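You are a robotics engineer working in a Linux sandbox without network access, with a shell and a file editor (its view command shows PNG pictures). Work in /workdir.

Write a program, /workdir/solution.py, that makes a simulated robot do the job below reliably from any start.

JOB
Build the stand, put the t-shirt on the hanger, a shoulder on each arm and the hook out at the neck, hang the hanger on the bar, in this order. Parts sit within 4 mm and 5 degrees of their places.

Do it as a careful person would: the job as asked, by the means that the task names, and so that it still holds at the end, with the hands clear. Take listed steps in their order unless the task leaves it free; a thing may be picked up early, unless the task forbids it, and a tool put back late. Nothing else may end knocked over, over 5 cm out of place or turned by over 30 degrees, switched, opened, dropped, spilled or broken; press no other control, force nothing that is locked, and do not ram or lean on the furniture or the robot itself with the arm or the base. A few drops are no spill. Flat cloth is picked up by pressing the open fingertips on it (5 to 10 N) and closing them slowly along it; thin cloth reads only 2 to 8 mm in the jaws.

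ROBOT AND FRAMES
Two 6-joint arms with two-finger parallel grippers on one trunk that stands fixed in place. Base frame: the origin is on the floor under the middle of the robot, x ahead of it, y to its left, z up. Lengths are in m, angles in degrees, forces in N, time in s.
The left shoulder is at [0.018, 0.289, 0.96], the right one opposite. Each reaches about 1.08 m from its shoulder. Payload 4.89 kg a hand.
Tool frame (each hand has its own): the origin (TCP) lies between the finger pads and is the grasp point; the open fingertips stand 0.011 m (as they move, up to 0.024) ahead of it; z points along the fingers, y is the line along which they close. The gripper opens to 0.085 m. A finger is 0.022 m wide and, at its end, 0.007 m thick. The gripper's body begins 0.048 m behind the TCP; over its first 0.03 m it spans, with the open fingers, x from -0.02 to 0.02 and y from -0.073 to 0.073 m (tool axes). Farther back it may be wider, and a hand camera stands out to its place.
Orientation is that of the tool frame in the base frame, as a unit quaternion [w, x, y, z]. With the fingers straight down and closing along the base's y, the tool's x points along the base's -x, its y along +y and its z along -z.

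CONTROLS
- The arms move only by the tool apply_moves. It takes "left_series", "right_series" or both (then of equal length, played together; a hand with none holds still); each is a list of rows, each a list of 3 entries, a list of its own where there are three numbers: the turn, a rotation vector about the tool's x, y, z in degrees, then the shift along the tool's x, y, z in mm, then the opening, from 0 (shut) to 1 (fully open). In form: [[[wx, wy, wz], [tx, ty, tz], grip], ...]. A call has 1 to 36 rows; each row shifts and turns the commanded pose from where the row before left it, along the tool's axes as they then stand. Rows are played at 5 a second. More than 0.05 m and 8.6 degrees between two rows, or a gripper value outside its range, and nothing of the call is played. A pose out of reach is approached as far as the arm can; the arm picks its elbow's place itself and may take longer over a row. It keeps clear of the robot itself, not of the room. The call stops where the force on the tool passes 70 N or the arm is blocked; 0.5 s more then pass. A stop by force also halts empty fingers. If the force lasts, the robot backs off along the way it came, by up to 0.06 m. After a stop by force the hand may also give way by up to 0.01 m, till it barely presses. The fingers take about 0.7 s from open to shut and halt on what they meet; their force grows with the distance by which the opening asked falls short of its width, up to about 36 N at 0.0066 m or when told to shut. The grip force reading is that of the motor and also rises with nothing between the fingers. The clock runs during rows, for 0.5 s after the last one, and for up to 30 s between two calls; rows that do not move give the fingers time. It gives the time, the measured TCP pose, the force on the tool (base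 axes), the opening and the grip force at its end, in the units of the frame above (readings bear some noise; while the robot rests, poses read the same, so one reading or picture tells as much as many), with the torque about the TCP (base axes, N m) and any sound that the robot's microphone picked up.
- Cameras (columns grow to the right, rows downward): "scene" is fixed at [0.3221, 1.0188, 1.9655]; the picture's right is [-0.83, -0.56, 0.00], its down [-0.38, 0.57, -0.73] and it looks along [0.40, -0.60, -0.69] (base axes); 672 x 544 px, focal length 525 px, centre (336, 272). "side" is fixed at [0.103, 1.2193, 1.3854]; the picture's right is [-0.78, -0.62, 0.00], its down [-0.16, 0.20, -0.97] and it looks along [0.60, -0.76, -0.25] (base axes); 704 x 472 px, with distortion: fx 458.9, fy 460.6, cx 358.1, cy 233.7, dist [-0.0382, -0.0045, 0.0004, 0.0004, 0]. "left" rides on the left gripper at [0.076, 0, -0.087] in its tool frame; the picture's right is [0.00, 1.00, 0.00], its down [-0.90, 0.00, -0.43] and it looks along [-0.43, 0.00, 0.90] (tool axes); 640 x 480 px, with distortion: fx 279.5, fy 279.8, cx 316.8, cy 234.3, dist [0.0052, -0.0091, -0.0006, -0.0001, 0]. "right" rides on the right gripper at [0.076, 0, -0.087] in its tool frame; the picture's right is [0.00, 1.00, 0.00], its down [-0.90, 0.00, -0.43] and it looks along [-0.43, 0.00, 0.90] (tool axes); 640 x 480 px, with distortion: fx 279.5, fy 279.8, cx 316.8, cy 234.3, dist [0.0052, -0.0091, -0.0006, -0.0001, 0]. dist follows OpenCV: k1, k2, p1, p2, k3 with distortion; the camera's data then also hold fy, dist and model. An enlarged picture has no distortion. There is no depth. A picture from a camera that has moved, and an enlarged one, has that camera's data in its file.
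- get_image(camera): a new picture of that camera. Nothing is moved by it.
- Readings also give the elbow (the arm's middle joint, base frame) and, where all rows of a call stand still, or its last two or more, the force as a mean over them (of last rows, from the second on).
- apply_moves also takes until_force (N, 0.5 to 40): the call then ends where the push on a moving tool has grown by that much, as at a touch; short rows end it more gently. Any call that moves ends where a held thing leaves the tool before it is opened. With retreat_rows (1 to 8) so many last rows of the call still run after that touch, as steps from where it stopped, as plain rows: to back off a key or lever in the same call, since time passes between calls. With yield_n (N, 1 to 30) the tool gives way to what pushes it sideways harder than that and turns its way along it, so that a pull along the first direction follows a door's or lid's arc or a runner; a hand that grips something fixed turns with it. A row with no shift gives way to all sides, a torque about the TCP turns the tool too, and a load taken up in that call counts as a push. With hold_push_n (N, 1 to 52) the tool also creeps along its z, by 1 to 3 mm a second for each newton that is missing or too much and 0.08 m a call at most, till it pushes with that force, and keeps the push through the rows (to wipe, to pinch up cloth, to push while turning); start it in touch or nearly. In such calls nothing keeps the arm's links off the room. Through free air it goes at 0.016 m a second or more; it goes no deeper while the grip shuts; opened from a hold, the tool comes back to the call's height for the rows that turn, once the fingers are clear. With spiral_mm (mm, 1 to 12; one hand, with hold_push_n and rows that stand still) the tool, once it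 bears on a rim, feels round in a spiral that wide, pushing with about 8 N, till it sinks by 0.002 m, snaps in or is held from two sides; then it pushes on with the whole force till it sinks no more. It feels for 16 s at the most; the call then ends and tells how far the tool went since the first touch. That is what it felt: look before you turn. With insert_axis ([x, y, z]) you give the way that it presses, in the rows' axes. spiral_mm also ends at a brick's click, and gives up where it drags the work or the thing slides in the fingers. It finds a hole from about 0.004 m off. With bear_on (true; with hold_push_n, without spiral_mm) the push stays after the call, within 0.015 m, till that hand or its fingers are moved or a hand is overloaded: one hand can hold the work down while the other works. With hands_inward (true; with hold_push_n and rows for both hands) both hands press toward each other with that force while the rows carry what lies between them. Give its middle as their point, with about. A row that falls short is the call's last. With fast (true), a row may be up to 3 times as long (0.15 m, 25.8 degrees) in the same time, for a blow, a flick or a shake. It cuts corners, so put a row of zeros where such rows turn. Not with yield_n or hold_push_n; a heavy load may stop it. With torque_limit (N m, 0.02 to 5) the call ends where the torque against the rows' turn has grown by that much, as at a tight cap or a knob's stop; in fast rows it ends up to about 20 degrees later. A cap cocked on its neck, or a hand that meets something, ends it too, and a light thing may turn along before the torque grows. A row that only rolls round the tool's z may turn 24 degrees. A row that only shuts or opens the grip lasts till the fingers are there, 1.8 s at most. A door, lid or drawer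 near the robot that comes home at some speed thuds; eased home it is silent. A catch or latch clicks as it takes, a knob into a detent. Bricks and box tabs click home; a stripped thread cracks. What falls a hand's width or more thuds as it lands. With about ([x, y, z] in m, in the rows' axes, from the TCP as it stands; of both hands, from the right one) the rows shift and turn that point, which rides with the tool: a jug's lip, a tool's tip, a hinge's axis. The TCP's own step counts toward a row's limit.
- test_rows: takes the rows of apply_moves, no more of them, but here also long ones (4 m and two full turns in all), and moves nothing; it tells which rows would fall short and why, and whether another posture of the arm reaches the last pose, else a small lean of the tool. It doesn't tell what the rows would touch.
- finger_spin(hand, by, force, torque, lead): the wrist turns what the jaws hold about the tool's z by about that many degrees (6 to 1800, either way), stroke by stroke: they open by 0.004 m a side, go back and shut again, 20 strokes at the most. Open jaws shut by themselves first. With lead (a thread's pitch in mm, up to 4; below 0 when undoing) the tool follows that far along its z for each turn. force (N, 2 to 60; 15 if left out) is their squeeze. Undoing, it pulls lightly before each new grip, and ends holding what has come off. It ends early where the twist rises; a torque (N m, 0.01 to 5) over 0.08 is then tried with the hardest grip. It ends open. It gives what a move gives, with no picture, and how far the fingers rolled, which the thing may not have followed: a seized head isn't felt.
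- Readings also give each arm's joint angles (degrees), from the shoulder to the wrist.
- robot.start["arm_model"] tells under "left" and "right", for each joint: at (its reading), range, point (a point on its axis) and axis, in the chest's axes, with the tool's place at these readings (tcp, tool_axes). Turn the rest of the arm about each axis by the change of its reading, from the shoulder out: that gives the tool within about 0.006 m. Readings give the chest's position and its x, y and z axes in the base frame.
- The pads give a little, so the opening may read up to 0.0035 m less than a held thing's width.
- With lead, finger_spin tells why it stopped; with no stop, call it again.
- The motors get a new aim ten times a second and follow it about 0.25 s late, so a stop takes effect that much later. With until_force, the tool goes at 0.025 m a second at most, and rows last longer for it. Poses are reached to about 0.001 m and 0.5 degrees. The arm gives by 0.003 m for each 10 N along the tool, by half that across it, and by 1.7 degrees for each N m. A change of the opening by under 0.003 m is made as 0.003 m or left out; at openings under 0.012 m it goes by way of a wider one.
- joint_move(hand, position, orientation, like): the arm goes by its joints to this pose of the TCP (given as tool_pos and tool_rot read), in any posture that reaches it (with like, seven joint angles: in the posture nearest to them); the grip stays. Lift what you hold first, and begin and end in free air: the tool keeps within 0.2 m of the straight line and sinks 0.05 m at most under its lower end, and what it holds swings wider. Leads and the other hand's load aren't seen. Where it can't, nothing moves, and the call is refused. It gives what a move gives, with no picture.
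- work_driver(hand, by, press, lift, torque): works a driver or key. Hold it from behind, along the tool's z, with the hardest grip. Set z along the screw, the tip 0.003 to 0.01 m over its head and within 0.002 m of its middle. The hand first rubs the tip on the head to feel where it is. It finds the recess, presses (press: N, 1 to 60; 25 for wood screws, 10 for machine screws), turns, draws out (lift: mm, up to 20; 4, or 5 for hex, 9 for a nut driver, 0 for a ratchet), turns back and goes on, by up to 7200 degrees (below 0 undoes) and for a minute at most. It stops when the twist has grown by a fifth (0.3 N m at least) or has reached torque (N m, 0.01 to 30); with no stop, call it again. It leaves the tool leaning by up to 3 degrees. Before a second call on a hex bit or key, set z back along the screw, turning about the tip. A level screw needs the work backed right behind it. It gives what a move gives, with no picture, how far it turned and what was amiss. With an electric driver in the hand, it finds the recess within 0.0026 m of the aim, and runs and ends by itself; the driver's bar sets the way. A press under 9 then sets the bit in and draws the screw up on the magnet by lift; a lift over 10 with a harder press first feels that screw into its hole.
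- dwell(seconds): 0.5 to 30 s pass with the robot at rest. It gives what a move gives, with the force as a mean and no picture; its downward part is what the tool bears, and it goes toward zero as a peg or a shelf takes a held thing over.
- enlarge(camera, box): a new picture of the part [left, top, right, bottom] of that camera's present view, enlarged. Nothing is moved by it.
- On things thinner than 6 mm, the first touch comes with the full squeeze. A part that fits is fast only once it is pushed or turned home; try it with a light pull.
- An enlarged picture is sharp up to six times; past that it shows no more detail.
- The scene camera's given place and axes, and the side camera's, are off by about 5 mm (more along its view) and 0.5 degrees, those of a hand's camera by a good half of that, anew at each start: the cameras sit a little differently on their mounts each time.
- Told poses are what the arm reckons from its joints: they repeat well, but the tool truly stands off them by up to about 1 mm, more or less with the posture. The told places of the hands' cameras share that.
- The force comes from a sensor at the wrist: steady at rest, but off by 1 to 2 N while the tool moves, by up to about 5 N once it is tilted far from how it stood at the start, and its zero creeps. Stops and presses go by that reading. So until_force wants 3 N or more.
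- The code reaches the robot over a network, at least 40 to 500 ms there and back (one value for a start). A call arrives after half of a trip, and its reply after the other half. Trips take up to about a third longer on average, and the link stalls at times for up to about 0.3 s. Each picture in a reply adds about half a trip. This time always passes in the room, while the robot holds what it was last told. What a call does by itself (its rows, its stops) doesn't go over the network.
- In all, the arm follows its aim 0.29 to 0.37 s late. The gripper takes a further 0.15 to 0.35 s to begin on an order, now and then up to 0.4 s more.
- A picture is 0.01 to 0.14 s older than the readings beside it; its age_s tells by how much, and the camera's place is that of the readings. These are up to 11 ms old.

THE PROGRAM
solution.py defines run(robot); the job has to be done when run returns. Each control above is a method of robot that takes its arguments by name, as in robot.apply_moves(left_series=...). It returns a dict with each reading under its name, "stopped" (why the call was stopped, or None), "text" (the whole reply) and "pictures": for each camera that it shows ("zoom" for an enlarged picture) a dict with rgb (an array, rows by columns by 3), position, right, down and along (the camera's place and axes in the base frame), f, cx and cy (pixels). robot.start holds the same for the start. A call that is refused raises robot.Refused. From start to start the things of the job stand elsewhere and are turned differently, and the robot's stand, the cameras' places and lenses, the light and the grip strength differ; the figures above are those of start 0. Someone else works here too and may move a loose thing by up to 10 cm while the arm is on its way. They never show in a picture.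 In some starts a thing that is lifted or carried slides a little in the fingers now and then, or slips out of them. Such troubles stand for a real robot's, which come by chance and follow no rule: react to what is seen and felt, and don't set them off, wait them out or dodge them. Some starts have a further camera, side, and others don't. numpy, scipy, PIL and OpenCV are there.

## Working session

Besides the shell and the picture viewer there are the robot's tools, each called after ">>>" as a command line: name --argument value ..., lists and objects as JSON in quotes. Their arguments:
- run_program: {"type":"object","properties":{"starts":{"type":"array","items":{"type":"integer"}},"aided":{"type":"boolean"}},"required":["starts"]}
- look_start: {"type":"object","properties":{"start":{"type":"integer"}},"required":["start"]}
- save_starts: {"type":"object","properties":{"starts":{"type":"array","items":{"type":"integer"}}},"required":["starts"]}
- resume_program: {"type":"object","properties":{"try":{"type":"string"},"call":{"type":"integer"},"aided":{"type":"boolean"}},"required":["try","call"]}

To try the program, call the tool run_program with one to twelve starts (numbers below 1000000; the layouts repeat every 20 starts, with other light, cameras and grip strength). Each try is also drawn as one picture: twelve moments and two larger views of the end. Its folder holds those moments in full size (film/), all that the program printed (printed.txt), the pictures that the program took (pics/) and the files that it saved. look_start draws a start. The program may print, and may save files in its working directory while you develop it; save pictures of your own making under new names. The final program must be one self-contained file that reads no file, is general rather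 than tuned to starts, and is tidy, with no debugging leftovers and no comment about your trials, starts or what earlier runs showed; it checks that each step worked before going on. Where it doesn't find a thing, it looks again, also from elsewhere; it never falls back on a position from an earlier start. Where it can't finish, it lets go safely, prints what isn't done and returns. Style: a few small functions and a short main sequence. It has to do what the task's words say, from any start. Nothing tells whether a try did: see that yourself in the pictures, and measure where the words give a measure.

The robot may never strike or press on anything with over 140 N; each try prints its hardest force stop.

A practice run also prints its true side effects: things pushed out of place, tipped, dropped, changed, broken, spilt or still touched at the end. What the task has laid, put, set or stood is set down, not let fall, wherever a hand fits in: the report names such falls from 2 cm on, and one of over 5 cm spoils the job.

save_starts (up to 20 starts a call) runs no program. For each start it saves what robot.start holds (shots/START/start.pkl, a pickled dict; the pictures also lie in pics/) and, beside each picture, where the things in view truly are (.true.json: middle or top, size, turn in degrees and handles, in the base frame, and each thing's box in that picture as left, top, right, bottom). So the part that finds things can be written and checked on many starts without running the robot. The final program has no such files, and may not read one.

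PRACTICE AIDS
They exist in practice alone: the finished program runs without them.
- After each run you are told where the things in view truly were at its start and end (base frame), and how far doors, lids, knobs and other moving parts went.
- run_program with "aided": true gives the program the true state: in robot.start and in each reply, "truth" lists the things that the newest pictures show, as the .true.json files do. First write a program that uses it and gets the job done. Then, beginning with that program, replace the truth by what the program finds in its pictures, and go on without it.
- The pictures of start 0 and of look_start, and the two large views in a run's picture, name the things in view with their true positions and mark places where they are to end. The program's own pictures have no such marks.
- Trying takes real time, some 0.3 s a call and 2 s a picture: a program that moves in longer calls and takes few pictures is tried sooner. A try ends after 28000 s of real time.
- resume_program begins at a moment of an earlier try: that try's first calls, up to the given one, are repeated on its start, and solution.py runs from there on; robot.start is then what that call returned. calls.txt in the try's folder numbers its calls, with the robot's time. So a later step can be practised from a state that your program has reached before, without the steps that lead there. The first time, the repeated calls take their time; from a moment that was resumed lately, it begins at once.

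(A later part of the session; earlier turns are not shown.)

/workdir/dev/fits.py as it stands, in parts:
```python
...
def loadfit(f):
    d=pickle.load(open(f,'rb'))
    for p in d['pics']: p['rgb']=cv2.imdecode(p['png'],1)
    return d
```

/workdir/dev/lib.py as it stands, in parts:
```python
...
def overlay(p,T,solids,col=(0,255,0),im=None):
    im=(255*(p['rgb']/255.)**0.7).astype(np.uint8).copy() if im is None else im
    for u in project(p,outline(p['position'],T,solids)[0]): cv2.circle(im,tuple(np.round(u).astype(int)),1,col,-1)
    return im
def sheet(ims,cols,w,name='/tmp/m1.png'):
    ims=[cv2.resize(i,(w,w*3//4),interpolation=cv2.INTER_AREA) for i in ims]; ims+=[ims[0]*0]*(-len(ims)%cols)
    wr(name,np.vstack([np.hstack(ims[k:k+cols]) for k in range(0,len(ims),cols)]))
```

```bash
cd /workdir && cat src/j_shirt.py exp/dev.py exp/as2.py; ls runs | tail -30; ls runs/022_start20 | head -80
```

```text
# ---------------------------------------------------------------- the hanger

STEM_GRIP = grip(0 * Z, 90, 90, short=0.002)


def bar_grips():
    """Grips on the hanger's lower bar, from the face that lies up."""
    for lean, slant, x, side in product((20, 35, 5, 45), (0, 20, -20, 35, -35), (0, 0.11, -0.11), (1, -1)):
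        along = unit([np.tan(np.radians(slant)), -1, np.tan(np.radians(lean))])
        yield aim(np.array([x, 0, -0.1215]) - 0.004 * along, along, side * X)


def hanger_meetings(rig, G):
    """(ease, giver's pose, taker's pose) of the ways to pass the hanger from the left hand's grip G to the right hand."""
    for yaw, lean, roll in product((65, 75, 55, 85), (90, 105, 120), (0, 45, -45, 90, -90, 135, -135)):
        taking = tool(MEETING_PLACE, yaw, lean, roll)
        giving = taking @ np.linalg.inv(STEM_GRIP) @ G
        if slack(q := joints_for('left', giving)) > 10 and slack(joints_for('left', shifted(giving, -0.08 * giving[:3, 2]))) > 0:
            room = Room(rig, 'right', gap=0.04, beside=arm_balls('left', q, 0.005, NOTHING))
            yield room.ease(taking, shifted(taking, -0.07 * taking[:3, 2])), giving, taking


def hanger_plans(rig, part):
    room = Room(rig, 'left', gap=0.03, beside=NOTHING, without=[part])
    for G in bar_grips():
        T = above_table(part.pose @ G)
        if (ease := room.ease(T, shifted(T, 0.08 * Z))) > 0:
            G = np.linalg.inv(part.pose) @ T
            yield min(ease, easiest(hanger_meetings(rig, G))[0]), G


def fetch_hanger(rig):
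    """Gets the hanger into the right hand, held by its stem, and measures how it sits there."""
    if not holds(rig, 'left'):
        part = next((p for p in rig.loose if p.kind == 'hanger'), None)
        if not part:
            raise Failed('the hanger is not in sight')
        spot = placed(part.pose, -0.04 * Z)
        pic = look_at(rig, 'left', spot, 0.6, from_above('left', spot, 0.36))
        score, P = edge_fit([pic], part.pose, SOLIDS['hanger'], [0.02 * X, 0.02 * Y], [6 * Z])
        rig.loose[rig.loose.index(part)] = part = Part('hanger', P)
        ease, *plan = easiest(hanger_plans(rig, part))
        if score < 0.3 or not ease:
            raise Failed('the hanger is not to be had where it was seen')
        pick(rig, 'left', part, P, *plan)
    ease, *poses = easiest(hanger_meetings(rig, np.linalg.inv(rig.held['left'].pose)))
    hand_over(rig, 'left', *poses)
    measure_hanger(rig)


def measure_hanger(rig):
    T = tool([0.68, -0.05, 1.15], 10, 90, 120)
    travel(rig, 'right', T)
    P = T @ rig.held['right'].pose
    tip = placed(P, [0.06, 0, -0.08])
    views = [(0.3, yaw, lean, 0, 10) for yaw in (-60, -50, -70) for lean in (65, 50, 80)]
    pics = [rig.picture('right'), look_at(rig, 'left', tip, 0.5, views)]
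    x, y, z = P[:3, :3].T
    score, P = edge_fit(pics, P, SOLIDS['hanger'], [0.003 * y, 0.003 * z], [7 * y, 7 * z])
    score, P = edge_fit(pics, P, SOLIDS['hanger'], [0.002 * y, 0.002 * z], [5 * x, 2 * y, 2 * z])
    park(rig, 'left')
    if score > 0.25:
        rig.held['right'] = Part('hanger', np.linalg.inv(rig.pose('right')) @ P)


import time, json
np.set_printoptions(precision=4, suppress=True, linewidth=200)
def truth(rig,name): return [t for t in rig.now.get('truth',[]) if t['name']==name]
def note(rig,m):
    with open('log.txt','a') as f: f.write(f"[{time.strftime('%H:%M:%S')} t={rig.now['clock']}] {m}\n")
def keep(rig,name,pic):
    cv2.imwrite(name+'.png',np.ascontiguousarray(pic['rgb'][...,::-1]))
    d={k:(np.asarray(v).tolist() if not isinstance(v,str) else v) for k,v in pic.items() if k!='rgb'}
    d['tools']=[rig.pose(h).tolist() for h in HANDS]; d['truth']=rig.now.get('truth')
    json.dump(d,open(name+'.json','w'))
def layout(rig):
    b=[t for t in rig.robot.start['truth'] if t['name']=='rail base'][0]['centre']
    L=[(.857,.092),(.846,-.191),(.882,-.073),(.856,.036),(.903,.053),(.908,-.017),(.947,-.068),(.906,-.087),(.899,-.039),(.915,-.058),(.913,-.038),(.901,-.022),(.888,.003),(.927,-.067),(.897,.083),(.926,-.033),(.915,.01),(.91,-.022),(.916,-.052),(.939,-.061)]
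    return int(np.argmin(np.linalg.norm(np.array(L)-b[:2],axis=1)))
EDGE=[.464,.468,.568,.528,.52,.524,.568,.552,.528,.572,.508,.528,.536,.56,.524,.524,.512,.524,.512,.57]
def looking(target, distance, yaw, lean, roll=0, up=0):
    """tool pose whose camera has the target `up` degrees above its axis"""
    T=tool([0,0,0],yaw,lean,roll); a=np.radians(25.5+up)
    T[:3,3]=np.array(target)-T[:3,:3]@(LENS+distance*np.array([-np.sin(a),0,np.cos(a)]))
    return T
NAMES={'joiner':'tube joiner','hook':'side hook','head':'post head','knob':'end knob','tube':'steel tube','bar':'top bar','eye':'top bar','hanger':'hanger'}
MID={'joiner':[0,0,.038],'hook':[.025,0,.0115],'head':[0,0,.036],'knob':[0,0,.016],'tube':[0,0,.1675],'bar':[0,0,.008],'eye':[.2,0,.008],'hanger':[0,0,-.024]}
import pickle
COUNT=[0]
def nearest(rig,kind,T):
    c=placed(T,MID[kind]); ts=truth(rig,NAMES[kind])
    if not ts: return 'unseen'
    t=min(ts,key=lambda t:np.linalg.norm(c-t['centre'])); return f"{np.round((c-t['centre'])*1000).astype(int).tolist()} yaw {t['yaw']} tilt {t['tilt']}"
RIG=[]
_ef=edge_fit
def edge_fit(pics,T,solids,shifts,turns=(),trust=0.01):
    s,R=_ef(pics,T,solids,shifts,turns,trust); rig=RIG[0]; COUNT[0]+=1
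    if solids is not SOCKET or len(pics)>1:
        pickle.dump(dict(pics=[{**{k:v for k,v in p.items() if k not in('rgb','clear')},'png':cv2.imencode('.png',p['rgb'])[1]} for p in pics],T=T,solids=solids,shifts=shifts,turns=turns,R=R,score=s,truth=rig.now.get('truth'),
            tools=[rig.pose(h) for h in HANDS],held={h:p and (p.kind,p.pose) for h,p in rig.held.items()}),open(f'fit{COUNT[0]:03d}.pkl','wb'))
        note(rig,f'fit{COUNT[0]} n{len(pics)} {s:.2f} d {np.round((R-T)[:3,3]*1000,1)} {angle_between(R,T):.1f}deg')
    return s,R
_cg=correct_grip
def correct_grip(rig,hand,pics):
    p=rig.held[hand]; a=nearest(rig,p.kind,rig.pose(hand)@p.pose); _cg(rig,hand,pics); q=rig.held[hand]
    note(rig,f'grip {p.kind} before {a} after {nearest(rig,p.kind,rig.pose(hand)@q.pose)}')
    if np.linalg.norm(p.pose[:3,3]-q.pose[:3,3])>0.7 and 'truth' in rig.now:
        c=[min([np.linalg.norm(placed(rig.pose(hand)@x.pose,MID[x.kind])-t['centre']) for t in truth(rig,NAMES[p.kind])]+[1]) for x in (p,q)]
        if c[0]<c[1]: rig.held[hand]=p; note(rig,'OVERRIDE grip')
def true_top(rig,hand,z):
    pts=[t['centre'] for t in rig.now['truth'] if t['name'] in('steel tube','tube joiner','post head') and np.linalg.norm(np.array(t['centre'][:2])-rig.sockets[hand][:2])<0.04 and 0.85<t['centre'][2]<z and t['tilt']<8]
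    if not pts: return on_post(rig,hand,z)
    c=np.array(max(pts,key=lambda p:p[2])); f=on_post(rig,hand,0.755 if z<1.2 else 0.9); return f+(c-f)*(z-f[2])/(c[2]-f[2])
_fm=find_mouth
def find_mouth(rig,hand,joint,pics):
    try: m=_fm(rig,hand,joint,pics)
    except Failed:
        if 'truth' not in rig.now: raise
        m=np.zeros(3)
    if 'truth' not in rig.now: return m
    rig.picture('scene'); t=true_top(rig,hand,joint.mouth); note(rig,f'mouth {hand} {joint.kind} vs truth {np.round((m-t)*1000,1)}')
    if np.linalg.norm(m-t)>0.7: note(rig,'OVERRIDE mouth'); return t
    return m
_pk=pick
def pick(rig,hand,part,P,G):
    note(rig,f'pick {hand} {part.kind} {part.score:.2f} err {nearest(rig,part.kind,part.pose)} myyaw {yaw_of(part.pose[:3,2 if part.kind=="knob" else 0]):.0f}'); _pk(rig,hand,part,P,G); note(rig,f'gap {rig.gap(hand)}')
_fi=feel_in
def feel_in(place,depth=0.01):
    rig=RIG[0]; hs=[]
    def pl(o,**how):
        h=place(o,**how)
        if 'options' in how: hs.append(round(h*1000,1))
        return h
    try: return _fi(pl,depth)
    finally: note(rig,f'pecks {hs}')
_sh=slide_home
def slide_home(place,way):
    r=_sh(place,way); rig=RIG[0]; note(rig,f"home {r*1000:.1f} F {rig.force('left')} {rig.force('right')}"); return r
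_po=press_on
def press_on(rig,hand,goal):
    z=rig.pose(hand)[2,3]; f=rig.force(hand); r=_po(rig,hand,goal); note(rig,f"press {r} went {(z-rig.pose(hand)[2,3])*1000:.1f} F {rig.force(hand)-f}"); return r
_mo=mount
def mount(rig,hand,joint):
    _mo(rig,hand,joint); rig.picture('scene'); note(rig,f'== {hand} {joint.kind} '+nearest(rig,joint.kind,frame(on_post(rig,hand,joint.seat),turn(Z,90*SIDE[hand]))))
_ca=calibrate
def calibrate(rig,hand):
    _ca(rig,hand); b=truth(rig,'rail base'); note(rig,f"cal {rig.mounts[hand][:3]*1000} {b and (rig.sockets[hand]-b[0]['centre']+SIDE[hand]*0.2*heading(b[0]['yaw']))[:2]*1000}")
def print(*a): note(RIG[0],'!! '+' '.join(map(str,a)))
def run(robot):
    rig=Rig(robot); RIG.append(rig)
    call=rig.call
    def logged(name,**a):
        r=call(name,**a)
        if r.get('stopped') and 'until_force' not in a or 'heard' in r.get('text','') : note(rig,f"   stop {r.get('stopped')} {[l for l in r['text'].splitlines() if 'heard' in l]}")
        return r
    rig.call=logged
    try: build_stand(rig)
    except Failed as e: print('GAVE UP',e)
    for h in HANDS: park(rig,h)
    rig.picture('scene'); note(rig,'end '+' '.join(f"{t['name'].split()[-1]}{t['centre']}{t['tilt']}" for t in rig.now.get('truth',[]) if t['centre'][2]>1.3))
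018_start59
019_start131
019_start21
019_start24
019_start46
019_start73
019_start99
020_start21
021_start1
021_start10
021_start11
021_start12
021_start13
021_start16
021_start18
021_start20
021_start24
021_start26
021_start5
021_start59
022_start1
022_start10
022_start11
022_start12
022_start13
022_start16
022_start20
022_start24
022_start26
022_start5
calls.txt
film.png
fit011.pkl
fit012.pkl
fit013.pkl
fit014.pkl
fit015.pkl
fit016.pkl
fit017.pkl
fit018.pkl
fit019.pkl
fit020.pkl
fit021.pkl
fit022.pkl
fit023.pkl
fit024.pkl
log.txt
printed.txt
solution.py
```

```bash
cd /workdir && cut -c11-200 runs/022_start20/log.txt; echo ------; cut -c11-220 runs/022_start24/log.txt | tail -75
```

```text
t=43.2] cal [-2.3498 -1.1112  3.349 ] [ 2.2575 -0.6171]
t=64.7] cal [-2.7179 -0.4133  4.3996] [-1.7642 -0.0451]
t=73.7] pick left tube 0.99 err [2, -1, 0] yaw -75.0 tilt 90 myyaw 15
t=89.4] gap 0.0157
t=101.8] fit11 n1 0.68 d [-0.9  1.4  0.8] 0.0deg
t=101.8] grip tube before [0, 0, 0] yaw 90.0 tilt 0 after [-3, 0, 1] yaw 90.0 tilt 0
t=107.5] fit12 n3 0.51 d [ 0.1 -0.1  0.1] 0.0deg
t=107.5] mouth left tube vs truth [ 0.1 -0.1  0.1]
t=114.5] pecks [np.float64(-9.7)]
t=123.2] home 2.3 F [-3.6  2.   8.9] [-0.2 -0.1 -0.5]
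t=126.6] == left tube [1, -1, -1] yaw 93.0 tilt 0
t=133.8] pick right tube 0.98 err [1, 0, 0] yaw -75.0 tilt 90 myyaw 16
t=144.9] gap 0.0157
t=156.5] fit13 n2 0.61 d [0.  0.8 0.9] 0.0deg
t=156.5] grip tube before [0, 0, 0] yaw -77.0 tilt 180 after [0, 0, 1] yaw -77.0 tilt 180
t=161.5] fit14 n3 0.52 d [ 0.1 -0.3  0.1] 0.0deg
t=161.5] mouth right tube vs truth [ 0.1 -0.3  0.1]
t=167.8] pecks [np.float64(-10.6)]
t=172.8] home 1.6 F [ 0.  -0.4 -0.4] [ 0.5  0.  -1. ]
t=175.7] == right tube [1, -1, -1] yaw -78.0 tilt 180
t=183.9] fit15 n1 0.69 d [0. 0. 0.] 0.0deg
t=183.9] pick left joiner 0.98 err [0, 0, 0] yaw 6.0 tilt 0 myyaw 7
t=194.2] gap 0.0249
t=205.5] fit16 n2 0.84 d [ 0.3 -0.7 -0. ] 0.0deg
t=205.5] grip joiner before [0, 0, 0] yaw 41.0 tilt 0 after [0, -1, 0] yaw 41.0 tilt 0
t=211.3] fit17 n3 0.43 d [-0.2  0.5 -0.7] 0.0deg
t=211.3] mouth left joiner vs truth [ 1.6 -0.6 -0.7]
t=218.6] pecks [np.float64(-9.6)]
t=222.8] home 0.4 F [ 0.1 -1.2  2.6] [-0.1  0.1  0. ]
t=225.7] == left joiner [1, -1, 0] yaw 42.0 tilt 0
t=280.4] fit18 n1 0.70 d [0.1 0.1 0. ] 0.0deg
t=280.4] pick right joiner 0.97 err [0, -1, 0] yaw 121.0 tilt 0 myyaw 0
t=290.8] gap 0.0249
t=299.2] fit19 n2 0.84 d [ 0.  -0.3  0.9] 0.0deg
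t=299.2] grip joiner before [0, 0, 0] yaw 117.0 tilt 0 after [0, 0, 1] yaw 117.0 tilt 0
t=304.1] fit20 n3 0.62 d [-0.5  0.4 -0.7] 0.0deg
t=304.1] mouth right joiner vs truth [-0.5  0.4 -0.7]
t=311.5] pecks [np.float64(-10.4)]
t=315.7] home 1.0 F [ 0.  -0.3  0. ] [ 0.1  0.1 -0.5]
t=319.4] == right joiner [1, -1, 0] yaw 118.0 tilt 0
t=323.9] pick right tube 0.98 err [0, 0, 0] yaw -75.0 tilt 90 myyaw 15
t=335.1] gap 0.0151
t=369.2] fit21 n1 0.52 d [0.6 0.  0.4] 0.0deg
t=369.2] grip tube before [0, 0, 1] yaw -10.0 tilt 180 after [0, 0, 1] yaw -10.0 tilt 180
t=374.7] fit22 n3 0.66 d [-0.2  0.2  0.4] 0.0deg
t=374.7] mouth left tube vs truth [ 0.8 -0.4  0.4]
t=381.6] pecks [np.float64(-9.7)]
t=385.9] home 0.9 F [-0.6 -0.9  2.6] [ 0.1  0.2 -0.4]
t=388.8] == left tube [2, -1, 0] yaw -10.0 tilt 180
t=395.1] pick right tube 0.97 err [1, 0, 0] yaw -75.0 tilt 90 myyaw 15
t=406.3] gap 0.0151
t=416.5] fit23 n2 0.62 d [ 0.4 -0.3  1.4] 0.0deg
t=416.5] grip tube before [-1, 0, 1] yaw -79.0 tilt 180 after [-1, -1, 2] yaw -79.0 tilt 180
t=421.3] fit24 n3 0.65 d [-0.3 -0.2  0.4] 0.0deg
t=421.3] mouth right tube vs truth [-0.4 -0.8  0.4]
t=427.9] pecks [np.float64(-11.3)]
t=432.0] home 2.0 F [-0.6 -0.2  0.6] [ 0.5  0.1 -0.3]
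t=434.9] == right tube [1, 0, 0] yaw -79.0 tilt 180
t=446.5] !! the left hand did not get there: None; trying again
t=448.5] !! the left hand did not get there: None; trying again
t=457.0] !! the left hand did not get there: None; trying again
t=458.2] !! the left hand did not get there: None; trying again
t=458.2] !! GAVE UP the left hand did not get there: None
t=466.2] end 
------
t=282.6] mouth right joiner vs truth [-0.3 -0.2 -1.7]
t=289.8] pecks [np.float64(-10.2)]
t=294.2] home -0.6 F [1.1 0.7 0.1] [0.8 0.3 6.1]
t=297.8] == right joiner [0, 0, 0] yaw 173.0 tilt 0
t=302.2] pick right tube 0.95 err [0, -1, 0] yaw -73.0 tilt 90 myyaw 17
t=314.4] gap 0.0151
t=346.8] fit21 n1 0.48 d [1.8 0.3 0.2] 0.0deg
t=346.8] grip tube before [0, 0, -1] yaw -12.0 tilt 180 after [2, 0, 0] yaw -12.0 tilt 180
t=353.7] fit22 n3 0.56 d [ 1.4  0.2 -0.9] 0.0deg
t=353.7] mouth left tube vs truth [ 2.5  0.9 -0.9]
t=369.9] pecks [np.float64(0.8), np.float64(0.7), np.float64(-10.9)]
t=374.4] home -0.0 F [2.4 0.3 4.6] [0.6 0.2 0.7]
t=378.2] == left tube [1, 0, 0] yaw -12.0 tilt 180
t=384.9] pick right tube 0.96 err [1, -1, 0] yaw -73.0 tilt 90 myyaw 17
t=397.1] gap 0.0151
t=409.4] fit23 n2 0.64 d [ 2.   1.1 -2.2] 0.0deg
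t=409.4] grip tube before [1, 0, 2] yaw -83.0 tilt 180 after [0, 0, 0] yaw -83.0 tilt 180
t=415.4] fit24 n3 0.70 d [ 0.2 -0.2 -0.7] 0.0deg
t=415.4] mouth right tube vs truth [ 0.5 -0.  -0.7]
t=422.5] pecks [np.float64(-10.6)]
t=427.3] home -0.0 F [1.6 0.3 0.1] [-0.2  0.5  3.1]
t=430.5] == right tube [-2, 0, 0] yaw -83.0 tilt 180
t=477.5] pick left hook 0.88 err [-2, 0, 0] yaw -19.0 tilt 2 myyaw -20
t=487.7] gap 0.0269
t=509.2] pick right hook 0.88 err [-1, 0, 0] yaw -2.0 tilt 2 myyaw -3
t=521.0] gap 0.0269
t=552.1] fit25 n2 0.55 d [-0.1  1.   1.2] 0.0deg
t=552.1] grip hook before [0, -1, 0] yaw 92.0 tilt 2 after [0, 0, 1] yaw 92.0 tilt 2
t=559.3] fit26 n3 0.47 d [ 0.4  0.7 -0.9] 0.0deg
t=559.3] mouth left hook vs truth [ 3.3  2.6 -0.9]
t=566.4] pecks [np.float64(-10.5)]
t=585.1] home -0.2 F [ 3.2 -0.1  1.6] [0.2 0.  1.2]
t=588.3] == left hook [1, 0, 2] yaw 91.0 tilt 6
t=593.5] pick left hook 0.87 err [1, 1, 0] yaw -145.0 tilt 2 myyaw -145
t=606.6] gap 0.0269
t=639.0] fit27 n2 0.54 d [ 1.1 -3.   1.4] 0.0deg
t=639.0] grip hook before [1, 2, -3] yaw -91.0 tilt 1 after [2, -1, -1] yaw -91.0 tilt 1
t=645.3] fit28 n3 0.45 d [ 0.4 -0.2 -1.9] 0.0deg
t=645.3] mouth right hook vs truth [ 1.4  0.1 -1.9]
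t=652.7] pecks [np.float64(-10.8)]
t=670.9] home -2.0 F [1.1 1.2 0. ] [-1.   2.6  8.3]
t=674.3] == right hook [0, 0, 3] yaw -91.0 tilt 7
t=680.8] pick right head 0.82 err [2, 1, 0] yaw -86.0 tilt 0 myyaw -4
t=691.1] gap 0.0247
t=723.7] fit29 n2 0.40 d [-0.6 -2.3  0.9] 0.0deg
t=723.7] grip head before [0, 1, -2] yaw -69.0 tilt 1 after [0, -1, -1] yaw -69.0 tilt 1
t=730.3] fit30 n3 0.52 d [ 0.8  1.1 -0.8] 0.0deg
t=730.3] mouth left head vs truth [ 3.6  0.1 -0.8]
t=739.1] pecks [np.float64(-9.2)]
t=743.9] home 0.4 F [ 3.7 -0.2  1.4] [ 0.2 -0.3  0.1]
t=747.2] == left head [1, -2, -1] yaw -70.0 tilt 0
t=753.1] pick left head 0.79 err [2, -1, 0] yaw 136.0 tilt 0 myyaw -8
t=763.8] gap 0.0245
t=795.7] fit31 n2 0.42 d [-0.5  1.7  0.4] 0.0deg
t=795.7] grip head before [1, -2, -1] yaw 110.0 tilt 1 after [1, 0, -1] yaw 110.0 tilt 1
t=802.3] fit32 n3 0.56 d [ 0.2 -0.6 -1.6] 0.0deg
t=802.3] mouth right head vs truth [ 1.2 -0.2 -1.6]
t=809.6] pecks [np.float64(-10.7)]
t=814.1] home 0.6 F [ 1.6  0.3 -0.4] [-0.1  0.7  6.4]
t=817.3] == right head [1, 0, -1] yaw 111.0 tilt 0
t=893.9] pick right bar 0.93 err [-11, -4, 0] yaw 17.0 tilt 11 myyaw 17
t=906.5] gap 0.0151
t=940.1] fit33 n1 0.66 d [ 0.4 12.   0. ] 18.1deg
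t=951.8] fit34 n1 0.64 d [-4.1  0.  -1.3] 10.8deg
t=951.8] fit35 n1 0.73 d [-0.2 -1.2 -0. ] 9.6deg
t=959.5] fit36 n2 0.48 d [ 0.4  2.  -0.2] 0.0deg
t=959.5] mouth left bar vs truth [ 1.5 -0.5 -0.2]
t=959.5] fit37 n2 0.45 d [-2.  -0.6  0.2] 0.0deg
t=959.5] mouth right bar vs truth [-0.6 -0.4  0.2]
t=1039.4] pecks [np.float64(0.6), np.float64(0.3), np.float64(-0.1), np.float64(-0.2), np.float64(-0.4), np.float64(-1.2), np.float64(-1.9), np.float64(-2.3), np.float64(-2.9), np.float64(-3.1), np.float64(-3.6
t=1039.4] !! the part does not go in; trying again
t=1041.9]    stop stopped in row 9 (left hand): the force on the tool passed its limit at 86 N (the readings are from after the stop); the commanded pose is now the measured one []
t=1041.9] !! the left hand did not get there: stopped in row 9 (left hand): the force on the tool passed its limit at 86 N (the readings are from after the stop); the commanded pose is now the measured one; try
t=1046.0]    stop None ['heard: thud, thud']
t=1046.0] !! the left hand did not get there: None; trying again
```

```bash
cd /workdir && cut -c11-200 runs/022_start26/log.txt | head -120
```

```text
t=48.0] cal [ 2.9141  1.1718 -2.7251] [-1.7739  0.438 ]
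t=73.9] cal [-0.0641  0.3891 -2.8532] [1.1621 0.3014]
t=82.8] pick right tube 1.00 err [-2, 1, 0] yaw -92.0 tilt 90 myyaw -2
t=95.7] gap 0.0155
t=126.2] fit11 n1 0.75 d [1.7 0.3 2.8] 0.0deg
t=126.2] grip tube before [0, 1, -1] yaw -19.0 tilt 179 after [1, -1, 2] yaw -19.0 tilt 179
t=132.0] fit12 n3 0.40 d [-2.4  0.3 -0.6] 0.0deg
t=132.0] mouth left tube vs truth [-2.4  0.3 -0.6]
t=205.2] pecks [np.float64(1.7), np.float64(1.9), np.float64(1.9), np.float64(1.8), np.float64(1.8), np.float64(1.9), np.float64(1.8), np.float64(1.9), np.float64(1.8), np.float64(1.8), np.f
t=205.2] !! the part does not go in; trying again
t=236.6] fit13 n1 0.76 d [-0.1  0.   0.2] 0.0deg
t=236.6] grip tube before [1, 0, 2] yaw -18.0 tilt 180 after [1, 0, 2] yaw -18.0 tilt 180
t=242.5] fit14 n3 0.42 d [ 1.5 -1.  -1.8] 0.0deg
t=242.5] mouth left tube vs truth [ 1.5 -1.  -1.8]
t=280.2] pecks [np.float64(3.2), np.float64(3.3), np.float64(3.4), np.float64(3.2), np.float64(3.3), np.float64(3.3), np.float64(3.2), np.float64(-10.2)]
t=285.6] home 1.2 F [-0.9 -3.  -0.7] [-0.2 -0.6  0.8]
t=289.1] == left tube [-2, 0, 0] yaw -19.0 tilt 180
t=297.1] pick right tube 1.00 err [-1, 0, 0] yaw -92.0 tilt 90 myyaw -2
t=309.9] gap 0.0155
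t=321.9] fit15 n2 0.62 d [-0.4  1.3  4.6] 0.0deg
t=321.9] grip tube before [0, -2, -1] yaw -91.0 tilt 180 after [0, -1, 4] yaw -91.0 tilt 180
t=329.1] fit16 n3 0.41 d [ 3.3  0.1 -1. ] 0.0deg
t=329.1] mouth right tube vs truth [ 3.3  0.1 -1. ]
t=396.8] pecks [np.float64(5.0), np.float64(4.8), np.float64(4.8), np.float64(5.0), np.float64(5.0), np.float64(4.9), np.float64(3.7), np.float64(4.9), np.float64(2.6), np.float64(3.7), np.f
t=396.8] !! the part does not go in; trying again
t=432.8] fit17 n2 0.48 d [ 1.8 -0.6 -0.1] 0.0deg
t=432.8] grip tube before [-9, -2, 7] yaw -92.0 tilt 172 after [-10, -2, 7] yaw -92.0 tilt 172
t=441.0] fit18 n3 0.44 d [ 0.1  0.  -1.2] 0.0deg
t=441.0] mouth right tube vs truth [ 0.1  0.  -1.2]
t=502.1] pecks [np.float64(6.9), np.float64(6.7), np.float64(7.0), np.float64(6.9), np.float64(7.0), np.float64(6.9), np.float64(6.7), np.float64(6.4), np.float64(6.9), np.float64(6.2), np.f
t=508.1] home -0.8 F [-0.6 -1.5 -0.3] [-2.6  1.   7.3]
t=510.4]    stop None ['heard: thud']
t=512.0] == right tube [-37, -130, 161] yaw -101.0 tilt 87
t=521.6] fit19 n1 0.72 d [ 0.1 -0.1  0. ] 0.0deg
t=521.6] pick left joiner 0.97 err [-1, 1, 0] yaw 95.0 tilt 0 myyaw 0
t=533.2] gap 0.0248
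t=543.6] fit20 n2 0.78 d [ 1.1 -1.7 -0.3] 0.0deg
t=543.6] grip joiner before [-1, 1, -1] yaw 117.0 tilt 0 after [0, 0, -1] yaw 117.0 tilt 0
t=549.8] fit21 n3 0.46 d [ 0.   0.9 -1.2] 0.0deg
t=549.8] mouth left joiner vs truth [ 0.   0.9 -1.2]
t=562.0] pecks [np.float64(0.6), np.float64(-10.6)]
t=566.9] home -0.6 F [-0.6 -1.7  4. ] [-0.3 -0.6  0.6]
t=570.8] == left joiner [-2, 0, 0] yaw 117.0 tilt 0
t=611.4] fit22 n1 0.63 d [-0.1  0.   0. ] 0.0deg
t=613.8] fit23 n1 0.72 d [1.  0.4 0. ] 0.0deg
t=613.8] pick right joiner 0.89 err [1, 1, 0] yaw 134.0 tilt 0 myyaw -4
t=625.0] gap 0.0244
t=637.0] fit24 n2 0.76 d [-0.7  0.5 -1.1] 0.0deg
t=637.0] grip joiner before [1, -1, 0] yaw 111.0 tilt 0 after [0, 0, -1] yaw 111.0 tilt 0
t=645.0] fit25 n3 0.26 d [-16.1  13.6   0.9] 0.0deg
t=645.0] mouth right joiner vs truth [ -969.    266.8 -1067. ]
t=645.0] OVERRIDE mouth
t=652.7] pecks [np.float64(-10.5)]
t=657.4] home -3.6 F [ 0.1 -1.6 -1. ] [-1.1 -0.5  0.6]
t=659.2]    stop None ['heard: thud']
t=660.8] == right joiner [19, -57, 326] yaw -163.0 tilt 90
t=665.2] pick right tube 1.00 err [-1, 0, 0] yaw -92.0 tilt 90 myyaw -2
t=678.2] gap 0.0152
t=710.1] fit26 n1 0.54 d [ 2.1 -0.3  2.8] 0.0deg
t=710.1] grip tube before [0, -2, -1] yaw -23.0 tilt 179 after [2, -1, 1] yaw -23.0 tilt 179
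t=716.4] fit27 n2 0.57 d [ 3.1  0.3 -0.2] 0.0deg
t=716.4] mouth left tube vs truth [ 0.8  0.3 -0.2]
t=724.4] pecks [np.float64(-10.0)]
t=729.2] home 1.1 F [-2.3 -3.  -0.4] [-0.4 -0.1  0.4]
t=732.6] == left tube [-2, 0, 0] yaw -23.0 tilt 180
t=741.8] pick right tube 0.99 err [-1, 0, 0] yaw -92.0 tilt 90 myyaw -2
t=755.9] gap 0.0152
t=768.8] fit28 n2 0.61 d [ 0.3 -0.1  4.3] 0.0deg
t=768.8] grip tube before [0, 0, -1] yaw -92.0 tilt 180 after [1, 0, 3] yaw -92.0 tilt 180
t=775.9] fit29 n3 0.25 d [ 2.1  8.6 -0.7] 0.0deg
t=775.9] mouth right tube vs truth [ -969.    266.8 -1108. ]
t=775.9] OVERRIDE mouth
t=783.4] pecks [np.float64(-9.1)]
t=788.0] home -4.1 F [-0.2 -1.4 -0.2] [-1.1 -0.4  0. ]
t=790.0]    stop None ['heard: thud']
t=791.6] == right tube [26, 0, 300] yaw -96.0 tilt 172
t=797.7] pick right hook 0.94 err [0, 1, 0] yaw -164.0 tilt 2 myyaw -164
t=810.5] gap 0.0266
t=845.3] fit30 n2 0.55 d [0.4 2.5 1.9] 0.0deg
t=845.3] grip hook before [0, -1, -1] yaw 97.0 tilt 2 after [0, 2, 1] yaw 97.0 tilt 2
t=852.2] fit31 n3 0.41 d [ 2.2  0.5 -1.7] 0.0deg
t=852.2] mouth left hook vs truth [-4.   0.2 -1.7]
t=859.8] pecks [np.float64(-10.2)]
t=878.5] home -1.1 F [-3.9 -3.4  3.7] [-0.4 -0.1  0.1]
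t=882.7] == left hook [2, 0, 3] yaw 100.0 tilt 7
t=888.3] pick left hook 0.74 err [2, 1, 0] yaw -161.0 tilt 2 myyaw -161
t=902.2] gap 0.0266
t=935.5] fit32 n2 0.56 d [ 2.8 -3.8 -1.5] 0.0deg
t=935.5] grip hook before [-1, 4, 1] yaw -85.0 tilt 1 after [2, 0, -1] yaw -85.0 tilt 1
t=942.3] fit33 n3 0.18 d [-22.1 -12.4   0.8] 0.0deg
t=942.3] mouth right hook vs truth [ -969.    266.8 -1408. ]
t=942.3] OVERRIDE mouth
t=950.0] pecks [np.float64(-9.8)]
t=969.9] home -4.1 F [ 0.  -1.2  0.5] [-1.1 -0.9  0.5]
t=971.7]    stop None ['heard: thud']
t=973.4] == right hook [-112, 28, 389] yaw -53.0 tilt 2
t=978.5] pick right head 0.86 err [2, 1, 0] yaw 33.0 tilt 0 myyaw 7
t=988.8] gap 0.0244
t=1022.6] fit34 n2 0.53 d [ 0.5 -1.3  3. ] 0.0deg
t=1022.6] grip head before [0, 1, -2] yaw 65.0 tilt 0 after [1, -1, 1] yaw 65.0 tilt 0
t=1029.2] fit35 n3 0.49 d [ 2.1  1.7 -1.9] 0.0deg
t=1029.2] mouth left head vs truth [-4.2  1.5 -1.9]
t=1036.8] pecks [np.float64(-10.2)]
t=1041.5] home 1.6 F [-3.6 -3.2 -0.9] [ 0.1 -0.6  0.5]
t=1045.3] == left head [-3, -2, -1] yaw 64.0 tilt 0
t=1050.3] pick left head 0.96 err [-1, 0, 0] yaw 55.0 tilt 0 myyaw 5
t=1061.0] gap 0.0248
t=1094.9] fit36 n2 0.42 d [-0.3 -0.9 -2.7] 0.0deg
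t=1094.9] grip head before [3, 1, 1] yaw 32.0 tilt 3 after [2, 0, -2] yaw 32.0 tilt 3
t=1101.5] fit37 n3 0.11 d [-30.3  16.2   0.9] 0.0deg
t=1101.5] mouth right head vs truth [ -969.    266.8 -1408. ]
t=1101.5] OVERRIDE mouth
t=1109.5] pecks [np.float64(-10.7)]
t=1114.3] home -4.4 F [-0.1 -0.2 -0.6] [-0.8 -0.8  0. ]
t=1116.1]    stop None ['heard: thud']
t=1118.0] == right head [3, 0, 340] yaw 32.0 tilt 0
t=1123.2] pick right bar 0.98 err [-13, 1, 0] yaw -2.0 tilt 11 myyaw -2
t=1135.9] gap 0.0152
t=1160.4] fit38 n1 0.54 d [ 3.6 12.7 -0. ] 4.1deg
t=1172.4] fit39 n1 0.57 d [ 0.3 -0.  -0. ] 2.6deg
```

```bash
cd /workdir && cat dev/fits.py dev/lib.py; cat dev/fake.py dev/patch.py | head -150
```

```text
exec(open('/workdir/dev/lib.py').read())
def loadfit(f):
    d=pickle.load(open(f,'rb'))
    for p in d['pics']: p['rgb']=cv2.imdecode(p['png'],1)
    return d
import glob
for f in sorted(glob.glob('/workdir/src/[a-y]_*.py')): exec(compile(open(f).read(),f,'exec'))
import json, pickle, os, sys, time
np.set_printoptions(precision=4,suppress=True,linewidth=180)
def loadpic(path):
    p=json.load(open(path[:-4]+'.json')); p={k:(np.array(v) if isinstance(v,list) else v) for k,v in p.items()}
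    p['rgb']=cv2.imread(path)[...,::-1].copy(); return p
def wr(name,im,gamma=1):
    im=np.asarray(im)
    if im.dtype==bool: im=im*255
    if gamma!=1: im=255*(im/255.)**gamma
    im=np.clip(im,0,255).astype(np.uint8)
    cv2.imwrite(name,im[...,::-1] if im.ndim==3 else im)
def ortho(pic,centre,size,z,px=0.0005,yaw=0):
    """top view: image up = +x (rotated by yaw), image left = +y"""
    nx,ny=int(size[0]/px),int(size[1]/px)
    i,j=np.mgrid[:nx,:ny]
    P=np.array([centre[0],centre[1],z])+((nx/2-i)*px)[...,None]*heading(yaw)+((ny/2-j)*px)[...,None]*heading(yaw+90)
    uv=project(pic,P).astype(np.float32)
    return cv2.remap(pic['rgb'],uv[...,0],uv[...,1],cv2.INTER_CUBIC)
def loadrun(path,hand=None):
    p=json.load(open(path[:-4]+'.json')); tr=p.pop('truth'); p={k:(np.array(v) if isinstance(v,list) else v) for k,v in p.items()}
    p['rgb']=cv2.imread(path)[...,::-1].copy(); p['truth']=tr
    k=int(np.argmin([np.linalg.norm(placed(T,LENS)-p['position']) for T in p['tools']])); p['tool']=p['tools'][k]; p['hand']=HANDS[k]
    p['clear']=clear_of(p,carried(p['tool'],np.vstack([HAND_BALLS[[2,5,6,7]],finger_balls(p.get('gaps',[0.085]*2)[k])]))); return p
def tr(p,name): return [t for t in p['truth'] if t['name']==name]
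NAMES={'joiner':'tube joiner','hook':'side hook','head':'post head','knob':'end knob','tube':'steel tube','bar':'top bar'}
def alltruth(pics):
    return list({(t['name'],tuple(t['centre'])):t for p in pics for t in p['truth']}.values())
def overlay(p,T,solids,col=(0,255,0),im=None):
    im=(255*(p['rgb']/255.)**0.7).astype(np.uint8).copy() if im is None else im
    for u in project(p,outline(p['position'],T,solids)[0]): cv2.circle(im,tuple(np.round(u).astype(int)),1,col,-1)
    return im
def sheet(ims,cols,w,name='/tmp/m1.png'):
    ims=[cv2.resize(i,(w,w*3//4),interpolation=cv2.INTER_AREA) for i in ims]; ims+=[ims[0]*0]*(-len(ims)%cols)
    wr(name,np.vstack([np.hstack(ims[k:k+cols]) for k in range(0,len(ims),cols)]))
"""kinematic dry run of solution.py: python3 dev/fake.py START"""
import sys,pickle,json,glob,numpy as np,os,time
src=open('/workdir/solution.py').read(); G={}; exec(compile(src,'solution.py','exec'),G)
from scipy.spatial.transform import Rotation
os.makedirs('/tmp/fk',exist_ok=True); os.chdir('/tmp/fk')
if os.path.exists('log.txt'): os.remove('log.txt')
G['keep']=lambda *a: None
if os.path.exists('/workdir/dev/patch.py'): exec(open('/workdir/dev/patch.py').read(),G)
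class Fake:
    class Refused(Exception): pass
    def __init__(s,n):
        s.n=n
        s.start=pickle.load(open(f'/workdir/shots/{n}/start.pkl','rb'))
        th={}
        for f in glob.glob(f'/workdir/shots/{n}/pics/*.true.json'):
            for x in json.load(open(f))['things']: th[(x['name'],tuple(x['centre']))]=x
        s.start['truth']=list(th.values()); s.now=dict(s.start); s.now['text']=''
        for t in s.start['truth']:
            if t['name']=='t-shirt': t['neck']=[0.627,0.178,1.085]
        s.T={h:G['Rig'](s).pose(h) for h in ('left','right')}; s.calls=0; s.width={'left':0.002,'right':0.002}
    def apply_moves(s,**a):
        s.calls+=1
        for h in s.T:
            for w,t,g in a.get(h+'_series',[]):
                assert np.linalg.norm(w)<8.6*(3 if a.get('fast') else 1)+1e-6 and np.linalg.norm(t)<50*(3 if a.get('fast') else 1)+1e-6
                s.T[h]=s.T[h]@G['frame'](np.array(t)/1000,Rotation.from_rotvec(np.radians(w)).as_matrix())
                s.now[h+'_finger_gap']=max(s.width[h],g*0.085)
            if a.get(h+'_series') and a.get('insert_axis'): s.T[h]=s.T[h]@G['frame'](np.array(a['insert_axis'])*G.get('SINK',0.013))
            q=G['joints_for'](h,s.T[h])
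            if G['slack'](q)<0: sys.stderr.write(f'{s.n} {h} t={s.now["clock"]} bad {q}\n')
            x,y,z,w=Rotation.from_matrix(s.T[h][:3,:3]).as_quat()
            s.now[h+'_tool_rot']=[w,x,y,z]; s.now[h+'_tool_pos']=list(s.T[h][:3,3])
            if q is not None: s.now[h+'_joint angles']=list(np.insert(q,2,0))
        s.now['clock']=round(s.now['clock']+0.7+0.2*max(len(a.get(h+'_series',[])) for h in s.T),1)
        return dict(s.now)
    def dwell(s,seconds): s.now['clock']+=seconds; return dict(s.now)
    def get_image(s,camera): return dict(s.now,pictures=s.start['pictures'])
    def enlarge(s,camera,box): return dict(s.now,pictures={'zoom':s.start['pictures'][camera]})
np.set_printoptions(precision=3,suppress=True,linewidth=200)
for n in sys.argv[1:]:
    import io,contextlib,traceback
    buf=io.StringIO(); r=Fake(int(n)); t0=time.time()
    try:
        with contextlib.redirect_stdout(buf): G['run'](r)
        print(n,'ok',r.now['clock'],'calls',r.calls,'cpu',round(time.time()-t0),buf.getvalue()[-600:])
    except Exception as e:
        print(n,buf.getvalue()[-600:]); tb=traceback.extract_tb(e.__traceback__); print(" > ".join(f"{f.name}:{f.lineno}" for f in tb[1:]), repr(e)[:200])
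NAMES={'joiner':'tube joiner','hook':'side hook','head':'post head','knob':'end knob','tube':'steel tube','bar':'top bar','eye':'top bar','hanger':'hanger'}
def true_parts(th):
    out=[]
    for kind,name in list(NAMES.items())[:6]:
        for t in th:
            if t['name']!=name: continue
            c=np.array(t['centre']); y=t['yaw']
            if kind=='tube': T=frame(c,turn(Z,wrap(y+90,180)))@frame(-0.1675*X,turn(Y,90))
            elif kind=='bar': T=frame(c-0.008*Z,turn(Z,y))
            elif kind=='hook': T=frame([*(c-0.025*heading(y))[:2],TABLE],turn(Z,y))@RESTS[kind][0]
            elif kind=='knob': T=frame([*(c+0.016*heading(y))[:2],TABLE],turn(Z,y+180))@RESTS[kind][0]
            else: T=frame([*c[:2],TABLE])
            out.append(Part(kind,T))
    return out
class _V:
    def __init__(s,*a): s.share={'cloth':np.zeros((9,9))}
    def figure(s,*a): return 0,0
    def peak(s,*a):
        b=[t for t in TH if t['name']=='rail base'][0]; return 1,frame([*b['centre'][:2],0.732],turn(Z,b['yaw']+180))
    def point(s,p): c=[t for t in TH if t['name']=='t-shirt'][0]['centre']; return np.array([[c[0]+a,c[1]+b,0.732] for a in (-.05,0,.05) for b in (-.06,0,.06)])
TopView=_V
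_survey=survey; _inspect=inspect
def survey(rig,attempt=0):
    global TH,small_parts,rods
    TH=rig.robot.start['truth']; parts=rig.loose or true_parts(TH)
    small_parts=lambda v:[p for p in rig.loose or parts if p.kind not in LONG]; rods=lambda v:[p for p in rig.loose or parts if p.kind in LONG]
    _survey(rig,attempt)
def edge_fit(pics,T,*a,**k): return 1,T
class _F: cost=0
def _ls(f,x,**a): r=_F(); r.x=x; return r
class optimize: least_squares=staticmethod(_ls)
def clear_of(*a): return None
_co=close_on
def close_on(rig,hand,kind,T):
    rig.robot.width[hand]=0.0075 if kind=='hook' and abs(rig.pose(hand)[2,2])<0.5 else WIDTH[kind]
    _co(rig,hand,kind,T)
    G=np.linalg.inv(rig.held[hand].pose); print(f'{kind[:2]}{hand[0].upper()}{G[2,3]*1000:.0f}/{np.degrees(np.arccos(np.clip(-G[2,2],-1,1))):.0f}'+('r' if G[2,0]>0.5 else ''),end=' ')
_sd=set_down
def set_down(rig,hand): print('RELAY',end=' '); _sd(rig,hand)
def press_home(*a): return True

def note_hanger(rig,view): pass
if 'tell' in globals():
    import builtins; print=builtins.print
    def tell(rig,m):
        print(m,[round(slack(rig.joints(h))) for h in HANDS],end=' ')
        r=Room(rig,'right',load=NOTHING); c=r.clearances(rig.joints('right')).min(1)
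        if c.min()<0.01: print('CLOSE',c.round(3),end=' ')
    def note(rig,m):
        if '!!' in m: print(m)
    def shirt(rig): return {'neck':np.array([0.58,0.15,1.39])+0.064*heading(-50)-0.316*Z}
    def keep(*a): pass
    _force=Rig.force
    Rig.force=lambda s,h: np.array([0,max(0,np.linalg.norm(s.pose('left')[:3,3]-s.pose('right')[:3,3])-0.42)*200,0])
```

```bash
cd /workdir && cat > dev/vf.py <<'E'
exec(open('/workdir/dev/fits.py').read())
run=sys.argv[1]; ims=[]
for n in sys.argv[4:]:
    d=loadfit(f'/workdir/runs/{run}/fit{int(n):03d}.pkl')
    for p in d['pics']:
        im=overlay(p,d['T'],d['solids'],(255,0,0)); im=overlay(p,d['R'],d['solids'],(0,255,0),im)
        cv2.putText(im,n,(10,40),0,1.2,(255,255,0),2); ims.append(im)
sheet(ims,int(sys.argv[2]),int(sys.argv[3]))
E
python3 dev/vf.py 022_start26 4 480 11 12 13 14 15 16 17 && echo ok
```

```text
ok
```

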